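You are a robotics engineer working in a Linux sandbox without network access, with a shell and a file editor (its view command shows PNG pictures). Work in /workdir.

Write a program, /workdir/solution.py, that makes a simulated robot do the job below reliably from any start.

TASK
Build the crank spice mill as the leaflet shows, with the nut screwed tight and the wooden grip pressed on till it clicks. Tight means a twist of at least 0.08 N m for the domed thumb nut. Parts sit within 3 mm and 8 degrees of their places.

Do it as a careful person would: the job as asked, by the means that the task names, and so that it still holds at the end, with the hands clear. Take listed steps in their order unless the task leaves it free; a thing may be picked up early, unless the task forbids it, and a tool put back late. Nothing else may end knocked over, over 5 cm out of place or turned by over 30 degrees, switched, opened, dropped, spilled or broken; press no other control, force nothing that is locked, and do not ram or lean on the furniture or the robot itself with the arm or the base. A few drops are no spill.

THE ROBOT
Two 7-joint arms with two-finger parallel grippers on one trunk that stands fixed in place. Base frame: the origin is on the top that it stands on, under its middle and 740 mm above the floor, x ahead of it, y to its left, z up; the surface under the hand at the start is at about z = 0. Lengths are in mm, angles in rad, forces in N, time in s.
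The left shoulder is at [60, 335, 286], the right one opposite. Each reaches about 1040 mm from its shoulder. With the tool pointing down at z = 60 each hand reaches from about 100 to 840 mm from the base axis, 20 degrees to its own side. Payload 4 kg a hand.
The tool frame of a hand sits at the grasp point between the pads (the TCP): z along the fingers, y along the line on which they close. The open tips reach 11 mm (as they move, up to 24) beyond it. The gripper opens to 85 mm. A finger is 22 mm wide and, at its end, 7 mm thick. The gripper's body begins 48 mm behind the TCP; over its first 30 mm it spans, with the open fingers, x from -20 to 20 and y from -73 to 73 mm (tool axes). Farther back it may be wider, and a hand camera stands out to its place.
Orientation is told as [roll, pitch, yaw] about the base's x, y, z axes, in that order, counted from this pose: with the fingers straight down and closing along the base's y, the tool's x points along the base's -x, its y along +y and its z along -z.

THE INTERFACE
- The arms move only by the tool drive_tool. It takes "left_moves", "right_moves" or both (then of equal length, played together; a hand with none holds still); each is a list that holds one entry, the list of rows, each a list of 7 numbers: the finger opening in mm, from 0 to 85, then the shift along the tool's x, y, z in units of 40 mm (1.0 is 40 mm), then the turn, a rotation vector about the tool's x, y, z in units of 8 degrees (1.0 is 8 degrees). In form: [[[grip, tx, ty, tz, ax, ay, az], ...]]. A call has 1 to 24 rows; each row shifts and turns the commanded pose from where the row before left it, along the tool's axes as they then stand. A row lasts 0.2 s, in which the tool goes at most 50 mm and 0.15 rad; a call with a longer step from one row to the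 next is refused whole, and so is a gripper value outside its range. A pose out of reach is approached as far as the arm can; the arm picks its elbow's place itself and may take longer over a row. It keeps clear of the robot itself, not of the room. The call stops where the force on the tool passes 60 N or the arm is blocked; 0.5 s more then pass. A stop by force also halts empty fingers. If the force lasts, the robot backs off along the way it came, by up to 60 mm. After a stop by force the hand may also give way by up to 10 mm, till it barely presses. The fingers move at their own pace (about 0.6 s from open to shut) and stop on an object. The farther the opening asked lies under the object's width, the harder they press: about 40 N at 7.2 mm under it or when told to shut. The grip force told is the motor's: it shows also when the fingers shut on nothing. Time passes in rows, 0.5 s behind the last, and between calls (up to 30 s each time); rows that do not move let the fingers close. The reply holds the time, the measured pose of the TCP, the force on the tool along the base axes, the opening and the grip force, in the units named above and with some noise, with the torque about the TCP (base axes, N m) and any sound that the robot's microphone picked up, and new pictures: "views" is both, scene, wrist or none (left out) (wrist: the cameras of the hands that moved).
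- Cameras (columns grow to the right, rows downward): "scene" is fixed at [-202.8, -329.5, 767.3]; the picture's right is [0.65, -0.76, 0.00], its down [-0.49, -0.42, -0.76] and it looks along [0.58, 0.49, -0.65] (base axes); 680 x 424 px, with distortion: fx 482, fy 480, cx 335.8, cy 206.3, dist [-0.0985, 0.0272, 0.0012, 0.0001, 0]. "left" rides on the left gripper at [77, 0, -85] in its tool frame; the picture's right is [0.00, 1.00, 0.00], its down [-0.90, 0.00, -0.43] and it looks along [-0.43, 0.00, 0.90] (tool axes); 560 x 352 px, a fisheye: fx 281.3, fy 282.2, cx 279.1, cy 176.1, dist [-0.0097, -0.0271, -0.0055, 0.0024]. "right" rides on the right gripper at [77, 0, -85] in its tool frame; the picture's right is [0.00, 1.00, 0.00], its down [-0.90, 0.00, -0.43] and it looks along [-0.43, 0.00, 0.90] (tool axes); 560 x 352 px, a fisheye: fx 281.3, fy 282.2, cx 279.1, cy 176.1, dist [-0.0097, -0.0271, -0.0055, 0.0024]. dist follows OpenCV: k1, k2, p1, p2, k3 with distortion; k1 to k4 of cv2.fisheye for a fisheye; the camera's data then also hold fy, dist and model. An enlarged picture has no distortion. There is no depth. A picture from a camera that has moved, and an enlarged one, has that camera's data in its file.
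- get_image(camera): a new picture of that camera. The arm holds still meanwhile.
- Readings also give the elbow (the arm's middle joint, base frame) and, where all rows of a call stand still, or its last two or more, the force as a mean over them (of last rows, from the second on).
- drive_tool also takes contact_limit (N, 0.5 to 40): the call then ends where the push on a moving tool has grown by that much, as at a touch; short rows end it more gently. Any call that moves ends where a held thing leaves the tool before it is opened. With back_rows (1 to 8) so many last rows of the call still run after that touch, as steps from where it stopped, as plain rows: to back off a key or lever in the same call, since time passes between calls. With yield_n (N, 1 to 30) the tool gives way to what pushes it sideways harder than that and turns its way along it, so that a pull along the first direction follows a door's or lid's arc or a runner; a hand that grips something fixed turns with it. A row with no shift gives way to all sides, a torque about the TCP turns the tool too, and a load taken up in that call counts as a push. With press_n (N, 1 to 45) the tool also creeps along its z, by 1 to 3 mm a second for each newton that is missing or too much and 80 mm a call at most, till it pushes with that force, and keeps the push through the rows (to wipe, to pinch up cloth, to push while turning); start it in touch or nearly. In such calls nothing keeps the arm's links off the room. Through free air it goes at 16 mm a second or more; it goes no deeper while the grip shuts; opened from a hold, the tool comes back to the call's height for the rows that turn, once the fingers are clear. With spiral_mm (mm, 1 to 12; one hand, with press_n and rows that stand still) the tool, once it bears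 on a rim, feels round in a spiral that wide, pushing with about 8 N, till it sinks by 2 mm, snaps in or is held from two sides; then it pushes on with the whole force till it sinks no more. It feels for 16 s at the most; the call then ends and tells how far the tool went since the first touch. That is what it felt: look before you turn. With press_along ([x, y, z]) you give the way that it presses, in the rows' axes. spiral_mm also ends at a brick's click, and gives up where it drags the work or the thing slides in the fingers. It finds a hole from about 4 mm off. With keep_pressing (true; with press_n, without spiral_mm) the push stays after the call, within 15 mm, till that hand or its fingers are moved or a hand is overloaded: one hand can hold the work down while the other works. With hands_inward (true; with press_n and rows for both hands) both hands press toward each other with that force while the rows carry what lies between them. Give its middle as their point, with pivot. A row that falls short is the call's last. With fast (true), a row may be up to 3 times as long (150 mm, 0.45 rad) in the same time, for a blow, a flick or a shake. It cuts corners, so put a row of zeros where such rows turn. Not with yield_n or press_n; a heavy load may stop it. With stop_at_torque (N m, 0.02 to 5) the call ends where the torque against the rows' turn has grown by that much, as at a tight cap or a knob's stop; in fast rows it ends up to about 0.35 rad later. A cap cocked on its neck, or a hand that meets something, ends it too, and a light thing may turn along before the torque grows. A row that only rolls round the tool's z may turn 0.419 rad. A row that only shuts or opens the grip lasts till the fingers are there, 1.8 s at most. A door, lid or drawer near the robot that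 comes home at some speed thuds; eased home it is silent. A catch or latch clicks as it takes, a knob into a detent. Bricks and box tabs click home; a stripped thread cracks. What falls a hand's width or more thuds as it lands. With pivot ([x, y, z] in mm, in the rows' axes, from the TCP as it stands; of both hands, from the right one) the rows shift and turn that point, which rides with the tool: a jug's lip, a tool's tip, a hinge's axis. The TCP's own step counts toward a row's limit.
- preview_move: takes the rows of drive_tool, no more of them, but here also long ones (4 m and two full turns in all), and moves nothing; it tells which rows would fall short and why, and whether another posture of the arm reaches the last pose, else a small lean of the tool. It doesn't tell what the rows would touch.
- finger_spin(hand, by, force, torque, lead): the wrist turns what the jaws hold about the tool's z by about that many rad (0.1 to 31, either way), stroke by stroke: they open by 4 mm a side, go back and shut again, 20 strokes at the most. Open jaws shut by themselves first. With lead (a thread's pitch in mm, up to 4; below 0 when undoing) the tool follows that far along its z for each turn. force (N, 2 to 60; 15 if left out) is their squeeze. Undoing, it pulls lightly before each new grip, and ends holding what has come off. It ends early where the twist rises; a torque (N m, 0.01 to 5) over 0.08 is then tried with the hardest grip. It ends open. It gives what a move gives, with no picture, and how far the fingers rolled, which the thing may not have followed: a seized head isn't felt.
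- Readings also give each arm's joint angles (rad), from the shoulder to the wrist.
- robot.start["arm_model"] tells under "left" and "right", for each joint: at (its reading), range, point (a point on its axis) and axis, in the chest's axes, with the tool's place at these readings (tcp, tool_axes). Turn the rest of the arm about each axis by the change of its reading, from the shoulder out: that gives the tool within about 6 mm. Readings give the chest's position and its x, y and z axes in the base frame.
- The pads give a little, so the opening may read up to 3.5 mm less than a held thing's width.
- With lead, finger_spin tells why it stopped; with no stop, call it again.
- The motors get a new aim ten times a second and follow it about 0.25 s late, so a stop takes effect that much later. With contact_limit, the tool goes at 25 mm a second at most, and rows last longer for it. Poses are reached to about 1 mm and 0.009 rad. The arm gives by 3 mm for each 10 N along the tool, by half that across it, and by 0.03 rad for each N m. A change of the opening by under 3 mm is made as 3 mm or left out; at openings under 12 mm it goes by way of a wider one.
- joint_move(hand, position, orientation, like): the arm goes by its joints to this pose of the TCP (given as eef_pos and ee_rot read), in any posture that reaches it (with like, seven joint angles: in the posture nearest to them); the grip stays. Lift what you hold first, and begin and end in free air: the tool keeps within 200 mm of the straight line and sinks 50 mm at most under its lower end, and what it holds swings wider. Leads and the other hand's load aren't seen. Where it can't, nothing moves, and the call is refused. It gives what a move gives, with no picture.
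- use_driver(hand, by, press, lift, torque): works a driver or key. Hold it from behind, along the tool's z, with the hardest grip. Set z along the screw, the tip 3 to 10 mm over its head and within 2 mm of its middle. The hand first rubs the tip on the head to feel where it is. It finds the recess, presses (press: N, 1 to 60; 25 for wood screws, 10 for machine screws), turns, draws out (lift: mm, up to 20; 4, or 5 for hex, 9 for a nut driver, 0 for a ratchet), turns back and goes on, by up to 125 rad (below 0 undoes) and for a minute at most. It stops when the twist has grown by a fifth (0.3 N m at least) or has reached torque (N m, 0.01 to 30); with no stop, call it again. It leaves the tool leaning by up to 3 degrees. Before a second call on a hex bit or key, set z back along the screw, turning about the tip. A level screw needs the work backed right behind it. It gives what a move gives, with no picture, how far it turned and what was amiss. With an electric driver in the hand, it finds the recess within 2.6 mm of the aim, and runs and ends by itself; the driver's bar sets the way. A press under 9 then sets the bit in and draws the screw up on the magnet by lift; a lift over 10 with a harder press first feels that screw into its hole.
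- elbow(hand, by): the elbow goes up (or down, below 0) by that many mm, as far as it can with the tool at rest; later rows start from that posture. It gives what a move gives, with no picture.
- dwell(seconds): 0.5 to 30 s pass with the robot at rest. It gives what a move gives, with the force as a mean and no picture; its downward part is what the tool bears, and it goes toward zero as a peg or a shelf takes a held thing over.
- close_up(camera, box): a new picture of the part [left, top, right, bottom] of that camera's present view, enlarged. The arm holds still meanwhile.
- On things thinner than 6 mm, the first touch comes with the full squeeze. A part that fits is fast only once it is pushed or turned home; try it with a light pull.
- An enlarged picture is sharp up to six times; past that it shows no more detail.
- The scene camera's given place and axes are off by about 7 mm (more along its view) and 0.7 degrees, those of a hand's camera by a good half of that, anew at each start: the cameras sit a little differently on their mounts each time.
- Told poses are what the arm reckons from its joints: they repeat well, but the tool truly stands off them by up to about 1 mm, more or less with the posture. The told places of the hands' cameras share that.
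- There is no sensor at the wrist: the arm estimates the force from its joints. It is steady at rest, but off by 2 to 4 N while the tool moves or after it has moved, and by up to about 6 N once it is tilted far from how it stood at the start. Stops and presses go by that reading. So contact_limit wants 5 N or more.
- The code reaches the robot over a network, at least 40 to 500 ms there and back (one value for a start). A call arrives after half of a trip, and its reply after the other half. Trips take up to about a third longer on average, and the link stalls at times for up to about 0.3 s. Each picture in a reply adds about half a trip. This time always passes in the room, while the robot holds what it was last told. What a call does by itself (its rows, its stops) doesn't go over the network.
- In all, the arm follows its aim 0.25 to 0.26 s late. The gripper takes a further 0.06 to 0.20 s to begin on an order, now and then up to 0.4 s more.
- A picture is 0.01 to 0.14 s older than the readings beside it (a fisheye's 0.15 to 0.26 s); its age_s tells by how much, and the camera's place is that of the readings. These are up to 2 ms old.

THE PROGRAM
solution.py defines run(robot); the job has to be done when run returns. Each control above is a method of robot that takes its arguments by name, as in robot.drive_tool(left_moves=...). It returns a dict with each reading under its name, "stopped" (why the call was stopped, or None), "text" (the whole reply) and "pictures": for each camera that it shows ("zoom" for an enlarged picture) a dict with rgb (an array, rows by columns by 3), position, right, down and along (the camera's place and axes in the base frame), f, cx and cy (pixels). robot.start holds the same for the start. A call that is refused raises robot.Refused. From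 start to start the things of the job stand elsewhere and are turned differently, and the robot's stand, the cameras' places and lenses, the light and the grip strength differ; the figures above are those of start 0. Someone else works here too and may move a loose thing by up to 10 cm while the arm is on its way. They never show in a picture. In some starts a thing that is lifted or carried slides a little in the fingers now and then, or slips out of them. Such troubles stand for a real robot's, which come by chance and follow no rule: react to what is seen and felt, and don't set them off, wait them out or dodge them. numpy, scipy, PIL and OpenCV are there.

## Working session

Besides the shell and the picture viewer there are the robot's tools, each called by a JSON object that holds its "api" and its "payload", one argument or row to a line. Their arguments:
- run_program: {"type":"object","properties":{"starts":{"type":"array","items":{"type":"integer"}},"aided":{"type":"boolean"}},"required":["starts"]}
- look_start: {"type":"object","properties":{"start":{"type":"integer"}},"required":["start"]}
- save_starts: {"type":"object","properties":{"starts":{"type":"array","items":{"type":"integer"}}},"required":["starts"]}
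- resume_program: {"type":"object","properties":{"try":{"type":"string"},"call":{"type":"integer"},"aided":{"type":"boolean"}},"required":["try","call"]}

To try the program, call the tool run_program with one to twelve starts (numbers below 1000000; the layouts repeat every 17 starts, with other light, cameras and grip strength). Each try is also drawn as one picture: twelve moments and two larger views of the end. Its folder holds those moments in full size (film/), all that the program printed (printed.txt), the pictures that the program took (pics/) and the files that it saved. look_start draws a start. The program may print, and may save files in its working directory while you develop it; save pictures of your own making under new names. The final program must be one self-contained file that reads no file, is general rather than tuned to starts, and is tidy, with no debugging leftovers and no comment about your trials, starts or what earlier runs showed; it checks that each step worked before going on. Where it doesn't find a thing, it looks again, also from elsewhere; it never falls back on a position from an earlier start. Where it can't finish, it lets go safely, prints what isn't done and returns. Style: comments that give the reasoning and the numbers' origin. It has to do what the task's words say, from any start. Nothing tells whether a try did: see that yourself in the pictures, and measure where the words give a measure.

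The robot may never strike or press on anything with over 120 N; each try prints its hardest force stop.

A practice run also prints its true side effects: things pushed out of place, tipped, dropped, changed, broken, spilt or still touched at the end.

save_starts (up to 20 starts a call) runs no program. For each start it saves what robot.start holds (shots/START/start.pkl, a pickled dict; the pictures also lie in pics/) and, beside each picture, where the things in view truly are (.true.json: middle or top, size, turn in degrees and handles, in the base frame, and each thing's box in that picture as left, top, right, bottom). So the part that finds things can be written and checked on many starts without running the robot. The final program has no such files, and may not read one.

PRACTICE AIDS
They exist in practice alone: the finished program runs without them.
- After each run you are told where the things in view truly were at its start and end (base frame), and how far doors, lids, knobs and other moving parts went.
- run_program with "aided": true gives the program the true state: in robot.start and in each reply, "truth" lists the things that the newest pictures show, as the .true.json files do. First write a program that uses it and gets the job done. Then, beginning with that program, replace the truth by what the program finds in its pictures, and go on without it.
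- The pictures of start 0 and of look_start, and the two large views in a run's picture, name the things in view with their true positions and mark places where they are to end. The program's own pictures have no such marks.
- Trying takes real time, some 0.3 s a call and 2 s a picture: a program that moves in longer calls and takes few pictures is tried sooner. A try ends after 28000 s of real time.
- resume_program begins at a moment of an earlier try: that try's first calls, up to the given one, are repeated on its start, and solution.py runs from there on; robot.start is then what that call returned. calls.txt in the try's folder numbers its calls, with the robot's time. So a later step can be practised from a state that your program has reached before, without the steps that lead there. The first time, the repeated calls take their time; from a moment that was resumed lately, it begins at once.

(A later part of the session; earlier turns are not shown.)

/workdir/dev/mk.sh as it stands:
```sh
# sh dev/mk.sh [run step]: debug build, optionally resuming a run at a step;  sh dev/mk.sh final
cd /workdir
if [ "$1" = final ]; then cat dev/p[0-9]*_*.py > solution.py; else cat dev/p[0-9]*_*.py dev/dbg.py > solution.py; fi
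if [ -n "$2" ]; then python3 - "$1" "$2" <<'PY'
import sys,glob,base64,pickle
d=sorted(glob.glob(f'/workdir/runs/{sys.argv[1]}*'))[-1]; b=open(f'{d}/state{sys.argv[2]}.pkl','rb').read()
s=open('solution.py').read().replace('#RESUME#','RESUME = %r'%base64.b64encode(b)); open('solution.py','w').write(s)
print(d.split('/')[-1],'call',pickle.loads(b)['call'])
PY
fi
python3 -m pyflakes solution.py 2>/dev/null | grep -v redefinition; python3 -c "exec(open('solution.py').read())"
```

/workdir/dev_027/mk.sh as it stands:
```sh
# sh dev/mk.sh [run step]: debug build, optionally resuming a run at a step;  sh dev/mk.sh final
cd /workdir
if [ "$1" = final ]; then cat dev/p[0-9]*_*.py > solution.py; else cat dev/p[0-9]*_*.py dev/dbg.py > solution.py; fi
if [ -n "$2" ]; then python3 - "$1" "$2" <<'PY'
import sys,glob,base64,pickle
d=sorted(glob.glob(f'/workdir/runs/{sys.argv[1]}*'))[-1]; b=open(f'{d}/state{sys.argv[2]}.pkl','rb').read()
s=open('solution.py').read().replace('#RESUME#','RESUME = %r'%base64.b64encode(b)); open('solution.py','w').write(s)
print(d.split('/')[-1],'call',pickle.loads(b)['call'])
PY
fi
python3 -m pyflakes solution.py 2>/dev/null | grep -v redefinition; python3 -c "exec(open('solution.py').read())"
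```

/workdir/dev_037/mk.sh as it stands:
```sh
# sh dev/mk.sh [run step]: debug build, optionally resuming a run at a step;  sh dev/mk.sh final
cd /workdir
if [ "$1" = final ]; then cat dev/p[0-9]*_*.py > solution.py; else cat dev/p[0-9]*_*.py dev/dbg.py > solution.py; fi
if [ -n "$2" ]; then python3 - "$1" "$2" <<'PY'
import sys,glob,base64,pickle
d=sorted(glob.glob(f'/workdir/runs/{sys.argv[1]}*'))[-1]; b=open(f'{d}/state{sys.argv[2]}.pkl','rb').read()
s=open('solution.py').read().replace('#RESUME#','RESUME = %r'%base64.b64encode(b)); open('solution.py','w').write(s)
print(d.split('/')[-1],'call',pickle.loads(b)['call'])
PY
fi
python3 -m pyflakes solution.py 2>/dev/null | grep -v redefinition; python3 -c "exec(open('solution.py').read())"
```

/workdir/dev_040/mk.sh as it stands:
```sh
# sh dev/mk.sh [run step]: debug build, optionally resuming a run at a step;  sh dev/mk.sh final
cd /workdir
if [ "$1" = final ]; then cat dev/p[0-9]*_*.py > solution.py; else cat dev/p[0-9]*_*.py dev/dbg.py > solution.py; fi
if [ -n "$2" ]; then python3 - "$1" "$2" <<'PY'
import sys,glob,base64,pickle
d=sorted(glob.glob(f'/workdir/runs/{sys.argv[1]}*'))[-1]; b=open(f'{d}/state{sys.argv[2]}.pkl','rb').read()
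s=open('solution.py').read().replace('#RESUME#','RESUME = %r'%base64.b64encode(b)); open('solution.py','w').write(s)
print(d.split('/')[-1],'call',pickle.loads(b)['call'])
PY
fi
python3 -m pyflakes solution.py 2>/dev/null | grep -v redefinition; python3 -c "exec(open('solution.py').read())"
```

```bash
cd /workdir; cat dev/p5_chart.py dev/p8_bench.py dev/p9b_finder.py
```

```text
# ======================================================================================
# Searching the bench for a shape
# ======================================================================================

def blank_out(mask, view, points):
    """Set a view's mask to 0 on the patch that these points span."""
    cv2.fillConvexPoly(mask, cv2.convexHull(view.project(points).astype(np.int32)), 0)


def clear_pixels(view):
    """1 where a view shows the room, 0 outside its field and on its own gripper."""
    if not hasattr(view, "clear"):
        grid = np.stack(np.meshgrid(*map(np.arange, view.size)), axis=-1)
        view.clear = view.shows(grid, 4).astype(np.float32)
        for block in gripper(view.opening)[3:] if view.arm else ():
            blank_out(view.clear, view, carry(view.tool, block.surface(20.0)))
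        view.clear = cv2.erode(view.clear, np.ones((9, 9)))
    return view.clear


class Chart:
    """Views laid over each other on level planes. Only the edges that lie at a plane's own
    height fall together there, so matching a thing plane by plane also tests its height."""

    CELL = 1.5  # mm; about what a pixel spans from the height of the survey
    RISE = 4.0  # mm between planes
    TOP = 90.0  # higher edges lie too near the cameras to be in several views
    MESH = 8  # the lens model is worked out for every eighth cell, and interpolated

    def __init__(self, views, low, high, floor=0.0, screens=()):
        """Heights count from `floor`. What the screens (clouds of points) hide is left out."""
        self.views, self.low, self.floor = list(views), np.array(low, float), floor
        knots = [np.arange(a, b, self.CELL * self.MESH) + self.CELL * (self.MESH - 1) / 2
                 for a, b in zip(low, high)]
        x, y = np.meshgrid(*knots)
        self.mesh = np.stack([x, y, np.full(x.shape, floor)], axis=-1)
        self.planes, self.masks = {}, [clear_pixels(view).copy() for view in views]
        for (view, mask), cloud in itertools.product(zip(views, self.masks), screens):
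            if cloud[:, 2].max() > floor + 5:
                blank_out(mask, view, cloud[cloud[:, 2] > floor + 5])

    def plane(self, height):
        """The edges on a plane, as two channels: the cosine and sine of twice the heading
        of the step across them, which makes light-to-dark and dark-to-light the same."""
        if height not in self.planes:
            edges, weights = 0, 0
            for view, mask in zip(self.views, self.masks):
                sight = view.camera[:3, 3] - self.mesh - height * UP
                steep = unit(sight)[..., 2:] ** 4  # slanting views blur and hide more
                fine = cv2.resize(np.concatenate([view.project(self.mesh + height * UP), steep], -1)
                                  .astype(np.float32), None, fx=self.MESH, fy=self.MESH)
                weight = sample(mask, fine) * fine[..., 2]
                image = sample(tones(view), fine)
                dx, dy = (cv2.Sobel(image, -1, *order, scale=1 / 8) for order in ((1, 0), (0, 1)))
                mean = np.full((1, 3), 1 / 3)
                cos, sin = cv2.transform(dx * dx - dy * dy, mean), cv2.transform(2 * dx * dy, mean)
                gain = weight / (cv2.magnitude(cos, sin) + 0.025 ** 2)
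                edges, weights = edges + cv2.merge([cos * gain, sin * gain]), weights + weight
            self.planes[height] = edges / (weights[..., None] + 0.02)
        return self.planes[height]

    def guesses(self, shape, stances, period):
        """Likely poses of a shape as (score, frame), the best first. The stances tell how it
        may lie on the bench; it looks the same after a turn by `period` (0 if it is round)."""
        pool = int(np.clip(shape.reach / 22, 1, 3))  # large things are sought on coarser cells
        cell, margin = pool * self.CELL, int(shape.reach / (pool * self.CELL)) + 1

        @functools.cache
        def pooled(height):
            small = cv2.resize(self.plane(height), None, fx=1 / pool, fy=1 / pool,
                               interpolation=cv2.INTER_AREA)
            return [np.pad(channel, margin) for channel in cv2.split(small)]

        def scores(frame):
            edges = shape.edges(carry(inverse(frame), 600 * UP))
            points, directions = carry(frame, edges[:, :3]), edges[:, 3:] @ frame[:3, :3].T
            lying = np.flatnonzero((np.abs(directions[:, 2]) < 0.92) & (points[:, 2] < self.TOP))
            lying = lying[::len(lying) // 90 + 1]
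            total = 0
            for point, direction in zip(points[lying], directions[lying]):
                cos, sin = pooled(round(point[2] / self.RISE) * self.RISE)
                column, row = np.round(point[:2] / cell).astype(int) + margin
                window = np.s_[row:row + len(cos) - 2 * margin,
                               column:column + len(cos[0]) - 2 * margin]
                twice = 2 * heading(direction) + np.pi
                total += cv2.addWeighted(cos[window], np.cos(twice), sin[window], np.sin(twice), 0)
            return total / len(lying)

        tried = [pose(about_z(yaw)) @ shifted(stance, carry(stance, shape.middle) * [-1, -1, 0])
                 for stance in stances for yaw in np.arange(0, period or 0.01, 2.5 / margin)]
        best, which = -1, 0
        for k, score in enumerate(map(scores, tried)):
            best, which = np.maximum(score, best), np.where(score > best, k, which)
        peaks = np.argwhere((best >= cv2.dilate(best, np.ones((7, 7)))) & (best > 0.1))
        for row, column in sorted(peaks, key=lambda peak: -best[tuple(peak)])[:150]:
            place = self.low + np.array([column, row]) * cell + (cell - self.CELL) / 2
            yield best[row, column], shifted(tried[which[row, column]], [*place, self.floor])

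# ======================================================================================
# What is known of the bench
# ======================================================================================

ASKEW = 0.1  # the tilt from which a thing no longer counts as standing
LYING = 0.9  # and that from which it lies on its side
# The share of its edges from which a thing is worth a closer look, counts as seen where it
# is expected, counts as found, and does so even in an odd colour, as polished metal may have.
# Close up, things give 0.43 and more, and look-alikes 0.31.
GLIMPSED, SIGHTED, CERTAIN, PLAIN = 0.25, 0.3, 0.37, 0.55
NEAR_EDGE = -30.0  # the bench ends just behind the robot's mast


def lowest(shape, frame):
    return carry(frame, shape.cloud)[:, 2].min()


def best_views(views, point, count=4):
    """The views that look down on a point most steeply."""
    def merit(view):
        pixel = view.project(point)
        clear = sample(clear_pixels(view), pixel[None, None])[0, 0] * view.shows(pixel)
        return clear * unit(view.camera[:3, 3] - point)[2]
    return [view for view in sorted(views, key=merit, reverse=True)[:count] if merit(view) > 0.3]


def colours_fit(name, frame, views):
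    """Whether most of what the views show at that place has the thing's colour."""
    if name not in HUES:
        return True
    points = carry(frame, SHAPES[name].top)
    if tilt(frame) > LYING:
        points = carry(frame, SHAPES[name].cloud)
        points = points[points[:, 2] >= np.percentile(points[:, 2], 75)]
    _, green, blue = np.vstack([sample(tones(view), view.project(points)[None])[0]
                                for view in views]).T
    least, most = HUES[name]
    return np.mean((least < green - blue) & (green - blue < most)
                   & (green < LIGHTEST.get(name, np.inf))) > 0.55


def stances(name):
    """The ways in which a thing may lie on the bench."""
    if name == "crank":  # flat, across something, or with either end up on a rim
        return [pose(turn([0, pitch, 0]), height * UP)
                for height, pitch in ((2, 0), (13, 0), (2, -0.3), (18, 0.25))]
    if name in FURNITURE:  # half a turn on from here, these face the robot
        return [pose(about_z(np.pi))]
    return [pose(None, 0 * UP if name == "body" else 3 * UP)]


def toppled_stances(name):
    """The ways in which a thing may lie after a fall, beside those."""
    turns = [(0, TOPPLED[name], 0)] if name in TOPPLED else []
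    turns += [(-1.7, 0, 0), (1.7, 0, 0)] * (name == "crank")
    frames = [pose(turn(vector)) for vector in turns]
    return [shifted(frame, (3 - lowest(SHAPES[name], frame)) * UP) for frame in frames]


def readings(name, frame):
    """The poses that a rough sighting of a thing could also stand for."""
    def about(point, *turns):
        return [frame @ pose(rotation, point) @ pose(None, np.negative(point))
                for rotation in turns]

    if name == "crank":  # it may lie on a rim, on a rest or on another part
        return about([38, 0, 3], *(about_z(end) @ turn([0, pitch, 0]) @ turn([roll, 0, 0])
                                   for end in (0, np.pi) for roll, pitch in
                                   ((0, 0), (0, 0.3), (0, -0.3), (0.7, 0), (-0.7, 0))))
    if name == "leaflet":  # its long level edges tell little of where it ends
        return [frame @ pose(None, [aside, 0, 0]) for aside in range(-210, 211, 15)]
    if name == "drawer":
        return [frame, *about([0, 36, 0], about_z(np.pi)), *about([0, 42, 0], about_z(np.pi))]
    return [frame]


class Bench:
    """Where the things stand, as last seen."""

    def __init__(self):
        self.places = {}
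        self.built = []  # the parts that are on the mill
        self.upset = set()  # the things that may have fallen or been knocked over
        self.socket = None  # where the spindle stood; what held it looks much like the collar

    def floor(self, point):
        """The height of what a thing would stand on there."""
        for name in self.places.keys() & TRAYS:
            if np.all(np.abs(carry(inverse(self.places[name]), point)[:2]) < SHAPES[name].high[:2]):
                return TRAY_FLOOR
        return 0.0

    def neighbours(self, name, frame):
        """The things that may hide some of this one, as (shape, frame): the higher they stand
        over it, the farther off they may be."""
        found = []
        for other in self.places.keys() - {name, *FURNITURE}:
            place = self.places[other]
            if name == "body" and other in self.built:  # these are wherever the body is
                place = shifted(place, (frame - self.places[name])[:3, 3])
            apart = carry(place, SHAPES[other].middle) - carry(frame, SHAPES[name].middle)
            if np.hypot(*apart[:2]) - 0.7 * apart[2] < SHAPES[name].reach + SHAPES[other].reach:
                found.append((SHAPES[other], place))
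        return found

    def landing(self, name, frame):
        """The pose in which a thing that falls straight down from this one first strikes."""
        while True:
            points = carry(frame, SHAPES[name].cloud)
            if points[:, 2].min() < self.floor(points.mean(axis=0)) + 1 or any(
                    shape.holds(carry(inverse(place), points), 1.2).any()
                    for shape, place in self.neighbours(name, frame)):
                return frame
            frame = shifted(frame, -UP)

    def tumbles(self, name, frame):
        """The poses in which a thing that has fallen may have come to rest about there:
        upright, leaning on a rim or on another part, or on its side."""
        shape = SHAPES[name]
        over = carry(frame, shape.middle) + 12 * UP
        leans = [(0, 1), (0.22, 6), (TOPPLED.get(name, 0.5), 12)]
        turns = [turn(lean * level(bearing)) @ upright(frame, 0)[:3, :3]
                 for lean, count in leans for bearing in circle(count)]
        starts = [pose(axes, over - axes @ shape.middle) for axes in turns]
        return [self.landing(name, shifted(start, max(0, -lowest(shape, start)) * UP))
                for start in starts]

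    def ruled_out(self, name, frame):
        """Whether a thing with this pose would lie within another or off the bench, or be one
        of the drawings on the leaflet. That stands right behind the body and faces the robot."""
        if name == "leaflet":
            behind, aside, _ = frame[:3, 3] - self.places["body"][:3, 3]
            return behind < 80 or abs(aside) > 70 or frame[0, 1] < np.cos(0.2)
        if name in TRAYS:
            rim = carry(frame, SHAPES[name].cloud[::20])
            return np.mean([self.floor(point) > 0 for point in rim]) > 0.1
        if name == "collar" and self.socket is not None and gap(frame, self.socket)[0] < 12:
            return True
        points = carry(frame, SHAPES[name].top)
        if points[:, 0].mean() < NEAR_EDGE:
            return True
        if "leaflet" in self.places:
            aside, behind, _ = carry(inverse(self.places["leaflet"]), points.mean(axis=0))
            if abs(aside) > 540 or behind > (15 if abs(aside) < SHAPES["leaflet"].high[0] else 80):
                return True
        return any(np.mean(shape.holds(carry(inverse(place), points))) > 0.15
                   for shape, place in self.neighbours(name, frame))

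    def measure(self, name, frames, views, doubt):
        """The best fit of a thing that lies on the bench, from any of these poses."""
        shape, others = SHAPES[name], self.neighbours(name, frames[0])
        free, fits = SLIDE + SWIVEL * (name in PERIODS or name in self.upset), []
        for start in frames:
            if name == "crank":
                free = range(6)
            elif name not in FURNITURE and tilt(start) < ASKEW and start[2, 3] < 10:
                # It stands on the floor; the spindle's socket holds it 1 mm over that.
                start = upright(start, self.floor(carry(start, shape.middle)) + (name == "spindle"))
            fits.append(fit(shape, start, views, free, doubt, others))
        return max(fits, key=share_of)

    def measure_fallen(self, name, frame, views):
        """The same for a thing that may lie in any way. The first round finds its middle, and
        the second its attitude."""
        for doubt in (4.0, 2.0):
            found = self.measure(name, [frame, *self.tumbles(name, frame)], views, doubt)
            frame = found.frame
        freer = fit(SHAPES[name], frame, views, range(6), 2.0, self.neighbours(name, frame))
        if freer.share > found.share + 0.06:  # with more freedoms any shape fits a little better
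            found = freer
        if name not in PERIODS:  # a turned part is told with its y level
            axes = about_z(heading(found.frame[:3, 2])) @ turn([0, tilt(found.frame), 0])
            found.frame = pose(axes, found.frame[:3, 3])
        return found

    def sightings(self, name, chart):
        """Fits of a thing to the likeliest places on a chart, the best first: four places, or
        up to ten while none is certain, as a shaded rim may pass for a thing several times."""
        shape, found = SHAPES[name], []
        guesses = list(chart.guesses(shape, stances(name), PERIODS.get(name, 0)))
        if name in self.upset and toppled_stances(name):
            guesses += chart.guesses(shape, toppled_stances(name), 2 * np.pi)
        for score, frame in sorted(guesses, key=lambda guess: -guess[0]):
            views = best_views(chart.views, carry(frame, shape.middle))
            starts = [start for start in readings(name, frame) if not self.ruled_out(name, start)]
            if views and starts and colours_fit(name, frame, views):
                sighting = self.measure(name, starts, views, 4.0)
                if not self.ruled_out(name, sighting.frame):
                    found.append((score + sighting.share, sighting))
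            if len(found) >= (4 if any(each.share > CERTAIN for _, each in found) else 10):
                break
        return [sighting for _, sighting in sorted(found, key=lambda entry: -entry[0])]


# ======================================================================================
# Finding things
# ======================================================================================

# Looks at the body from which a hand camera's mount is worked out, as (roll, height, slant):
# rolling the hand shows a sideways offset, and two heights part it from a tilt.
MOUNT_LOOKS = ((0, 288, 0.3), (1.5, 288, 0.1), (1.5, 170, 0.35), (0, 170, 0.15),
               (-1.5, 170, 0.35), (-1.5, 288, 0.55))
# Spots that together show the bench, as x and the distance to either side of the body.
SURVEY_SPOTS = ((440, 230), (200, 120), (200, 330), (380, 400))
OUTER_SPOTS = ((60, 180), (40, 450), (520, 330), (200, 0))
SURVEY_HEIGHT = 335.0
LEDGES = (86.0, 140.0)  # the body's top and the cover, on which a falling thing may stay
# Large and plain things are sought first, so that the small ones aren't found on them.
SEARCH_ORDER = (*FURNITURE, "drawer", "hopper", "cover", "spindle", "ring burr", "crank",
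                "setting ring", "nut", "grip", "collar")
LINTEL = line_edge((-38, -50, 47.4), (38, -50, 47.4), 3.0)  # the top of the drawer's mouth


def fit_tip(frame, view, others=()):
    """The pose of an upright spindle by its tip, with the turn of its square."""
    found = max((fit(TIP, frame @ pose(about_z(yaw)), [view], SLIDE + SWIVEL, 2.0, others)
                 for yaw in (0, -np.pi / 6, np.pi / 6)), key=share_of)
    if found.share < SIGHTED:
        raise Trouble("the spindle's tip doesn't show where it should")
    return found


class Finder(Mover):
    """Finds the things and measures where they stand."""

    def survey(self):
        """Find the body, calibrate both hand cameras on it, and chart the bench."""
        for arm in self.rig.arms:
            arm.mount = NOMINAL_MOUNT
        self.places["body"] = self.first_sight()
        middle = self.places["body"][:3, 3]
        if not self.parks:
            # Till it is found, the leaflet is taken to stand as close behind the body as it can.
            self.places["leaflet"] = pose(about_z(-np.pi / 2), middle + [90, 0, 0])
            self.middle = middle[1]
            self.leave_start()
        close, wide = [], []
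        for arm in self.rig.arms:
            for roll, height, slant in MOUNT_LOOKS:
                close.append(self.look(arm, middle + 43 * UP, 95, height,
                                       arm.easy_yaw(middle) + roll, slant))
                wide += [arm.snap()] * (height > 250)
            wide += [self.overlook(arm, spot) for spot in self.spots(arm, SURVEY_SPOTS)]
        for doubt in (9.0, 2.0):
            found = fit(SHAPES["body"], self.places["body"], close, SLIDE + SWIVEL, doubt,
                        calibrate=self.rig.arms)
            self.places["body"] = found.frame
        if np.sort(found.shares)[2] < SIGHTED:
            raise Trouble("the pictures of the body don't agree")
        chart = Chart(wide, (-50, self.middle - 440), (720, self.middle + 480))
        shares = {}
        for name in SEARCH_ORDER:
            for sighting in self.bench.sightings(name, chart)[:1]:
                if sighting.share > GLIMPSED:
                    self.places[name], shares[name] = sighting.frame, sighting.share
        # No hand goes down to the bench before it is known where everything lies.
        for name in SEARCH_ORDER:
            if name != "leaflet" and shares.get(name, 0) < (GLIMPSED if name in TRAYS else CERTAIN):
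                self.locate(name)
        self.bench.socket = self.places["spindle"]

    def first_sight(self):
        """The body's rough place: where two pictures from uncalibrated cameras agree on it."""
        def pictures():
            yield View(self.rig.robot.get_image(camera="scene")["pictures"]["scene"])
            for roll, arm in itertools.product((0.0, 0.8, -0.8), self.rig.arms):
                if self.parks:
                    yield self.overlook(arm, self.places["body"][:3, 3], roll)
                    continue
                if roll:  # a step toward the robot shows more of the bench, and uncovers it
                    arm.go(shifted(arm.aim, [-50, 0, 0]), rest=2)
                yield arm.snap()

        seen = []
        for view in pictures():
            chart = Chart([view], (100, -450), (620, 550))  # all that both arms reach well
            for sighting in self.bench.sightings("body", chart)[:1]:
                if sighting.share > SIGHTED:
                    if any(gap(sighting.frame, other)[0] < 40 for other in seen):
                        return sighting.frame
                    seen.append(sighting.frame)
        raise Trouble("the mill's body is not to be seen")

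    def leave_start(self):
        """Swing both arms out to either side of the work, as far as the wall allows."""
        for arm in self.rig.arms:
            self.draw_in(arm)
        for arm in self.rig.arms:
            aside = max(np.copysign(230, arm.shoulder[1]), self.middle - 480 - arm.shoulder[1])
            self.parks[arm] = arm.hanging(np.arcsin(min(aside, 230) / 330), 330, PARK_HEIGHT)
        for arm in self.rig.arms:
            arm.swing(self.parks[arm])

    def spots(self, arm, pattern):
        side = np.sign(arm.shoulder[1])
        return [np.array([x, self.middle + side * aside, 0]) for x, aside in pattern]

    def overlook(self, arm, spot, roll=0.0):
        """A wide picture of the bench round a spot."""
        self.face(arm, spot, 160, SURVEY_HEIGHT, arm.easy_yaw(spot) + roll, 0.2)
        return arm.snap()

    def inspect(self, name, frame, arm=None, yaw=None):
        """Measure a thing in close pictures, steep and slanting. True if it is there."""
        shape = SHAPES[name]
        middle = carry(frame, shape.middle)
        # A mill that has been shifted must not meet the fingertips: stay over its spindle.
        higher = 60 * (name == "body" and "spindle" in self.built)
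        patch = middle, shape.reach + 12, 140 + shape.reach + higher
        arm = arm or self.viewer(*patch, None, 0.3)
        yaw = arm.easy_yaw(middle) if yaw is None else yaw
        looks = [(0, 0.15), (0, 0.5)]
        if name == "crank" or name in self.bench.upset:  # a free pose needs a third side
            looks.append((1.4, 0.45))
        views = [self.look(arm, *patch, yaw + roll, slant) for roll, slant in looks]
        if name in self.bench.upset and name != "crank":
            found = self.bench.measure_fallen(name, frame, views)
        else:
            found = self.bench.measure(name, readings(name, frame), views, 3.0)
        # Where most of a shape is hidden, the few edges that are left can fit anything.
        needed = CERTAIN if colours_fit(name, found.frame, views) else PLAIN
        if (found.share < needed or min(found.shares) < 0.7 * SIGHTED
                or found.count < 40 * len(views)):
            return False
        if name == "spindle" and tilt(found.frame) < ASKEW:
            view = self.look(arm, carry(found.frame, 132 * UP), 22, 135, yaw, 0.5)
            found = fit_tip(found.frame, view)
        self.note(name, found.frame)
        return True

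    def note(self, name, frame):
        """Record a thing's pose; what has been built onto the body goes along with it."""
        if name == "body":  # its sides look alike, so take the turn nearest to the last one
            old = self.places["body"]
            change = heading(frame[:3, 0]) - heading(old[:3, 0])
            frame = frame @ pose(about_z(wrap(change, np.pi / 2) - change))
            for part in self.built:
                self.places[part] = frame @ inverse(old) @ self.places[part]
        self.places[name] = frame

    def seek(self, name, near=None):
        """Look for a thing round a place, then over the whole bench and also lying over."""
        if name != "body":
            self.places.pop(name, None)
        spots = [spot for pattern in (SURVEY_SPOTS, OUTER_SPOTS) for arm in self.rig.arms
                 for spot in self.spots(arm, pattern)] + [self.places["body"][:3, 3]]
        if near is not None:
            spots.sort(key=lambda spot: np.hypot(*(spot - near)[:2]))
            spots.insert(0, near * [1, 1, 0])
        for spot in spots:
            try:
                found = self.seek_round(name, spot)
                self.untangle()  # a look close to the shoulder may turn the arm over
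                if found:
                    return
            except Trouble as trouble:
                print(f"looking for the {name}: {trouble}")
                self.recover()
            if name not in ("body", *FURNITURE):
                self.bench.upset.add(name)
        raise Trouble(f"the {name} is not to be found")

    def seek_round(self, name, spot):
        arm = self.viewer(spot, 160, SURVEY_HEIGHT, None, 0.2)
        views = [self.overlook(arm, spot, roll) for roll in (-0.8, 0.8)]
        left_out = (name, *TRAYS, *self.built * (name == "body"))
        known = [carry(frame, SHAPES[other].cloud) for other, frame in self.places.items()
                 if other not in left_out] + self.pillars()
        charts = [Chart(views, spot[:2] - 230, spot[:2] + 230, 0.0, known)]
        mill = self.places["body"][:2, 3]
        if name in self.bench.upset and np.hypot(*(spot[:2] - mill)) < 150:
            charts += [Chart(views, mill - 80, mill + 80, floor, known)
                       for floor in LEDGES[:1 + ("cover" in self.built)]]
        sightings = [each for chart in charts for each in self.bench.sightings(name, chart)[:2]]
        return any(sighting.share > GLIMPSED and self.inspect(name, sighting.frame)
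                   for sighting in sorted(sightings, key=share_of, reverse=True))

    def locate(self, name, arm=None, yaw=None):
        """Bring a thing's place up to date; it may have been moved."""
        if name not in self.places:
            self.seek(name)
        elif not self.inspect(name, self.places[name], arm, yaw):
            print(f"the {name} is not where it was")
            self.seek(name, self.places[name][:3, 3])

    def shows_mouth(self, frame):
        """Whether the side of the body that is -y in this frame has the drawer's mouth."""
        middle = carry(frame, [0, -50, 30])
        view = self.look(None, middle, 60, 190, heading(frame[:3, 1]), 0.7)
        edges = Edges(view, carry(frame, LINTEL[:, :3]), LINTEL[:, 3:] @ frame[:3, :3].T, 4.0)
        # The mouth's top edge is borne out along 0.9 of its length; the wood's figure on a
        # plain side is less straight, and gives 0.4 at the most.
        return max(np.mean(edges.match(np.full(len(LINTEL), offset), 0.4)[1])
                   for offset in np.arange(-2, 2.1, 0.25)) > 0.62
```

```bash
cd /workdir; sed -n 288,320p dev/p9d_builder.py
```

```text
        arm.go(pusher(yaw, 14), step=8)

    def level_drawer(self, arm, yaw):
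        """A drawer that hangs over the plinth's edge jams when it is pushed. Lift it by its
        knob, and bring it in till it lies flat. The pads reach 5 mm farther out than the knob's
        middle, for the palm to clear the body's top."""
        start = carry(inverse(self.body @ DRAWER_HOME) @ self.places["drawer"], KNOB_MIDDLE)
        over, there, lifted, end = (self.at_knob(yaw, middle, 5) for middle in (
            start + 40 * UP, start, KNOB_MIDDLE + [0, start[1] - KNOB_MIDDLE[1] + 1, 1.5],
            KNOB_MIDDLE + [0, -LYING_FLAT, 1]))
        self.travel(arm, over, 32)
        if arm.drive(there, step=4, contact_limit=TOUCH + 2, rest=1):
            raise Trouble("the fingers met something on their way down to the drawer's knob")
        arm.settle(there, within=0.5)
        arm.jaws(KNOB_WIDTH - 8)
        try:
            if not -3.5 < arm.width - KNOB_WIDTH < 2.5:
                raise Trouble(f"the jaws shut to {arm.width:.1f} mm on the drawer's knob")
            arm.drive(lifted, lifted, end, step=3, contact_limit=TOUCH + 6, rest=2)
        finally:
            arm.jaws(32)

    # ---------------------------------------------------------------- the stack

    def screens(self, arm, *without):
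        """What may hide some of the mill from a hand's camera, as (shape, frame)."""
        parts = [(SHAPES[name], self.places[name]) for name in self.built if name not in without]
        return parts + [(arm.load.shape, arm.load.frame)] if arm.load else parts

    def note_fall(self, name):
        self.built.remove(name)
        self.bench.upset.add(name)
```

```bash
cd /workdir; sh dev/mk.sh final; python3 dev/unused.py; awk 'length>100' solution.py | wc -l; grep -c "" solution.py; rm -rf dev_043; cp -r dev dev_043; md5sum solution.py; df -h /workdir | tail -1; du -sh runs
```

```text
unused ['run']
seating {'name', 'width', 'hold', 'arm'}
undefined set()
0
2558
004153515be5eaf83392aaa5703ae121  solution.py
/dev/vda        252G  4.8G   77G   6% /
3.3G	runs
```

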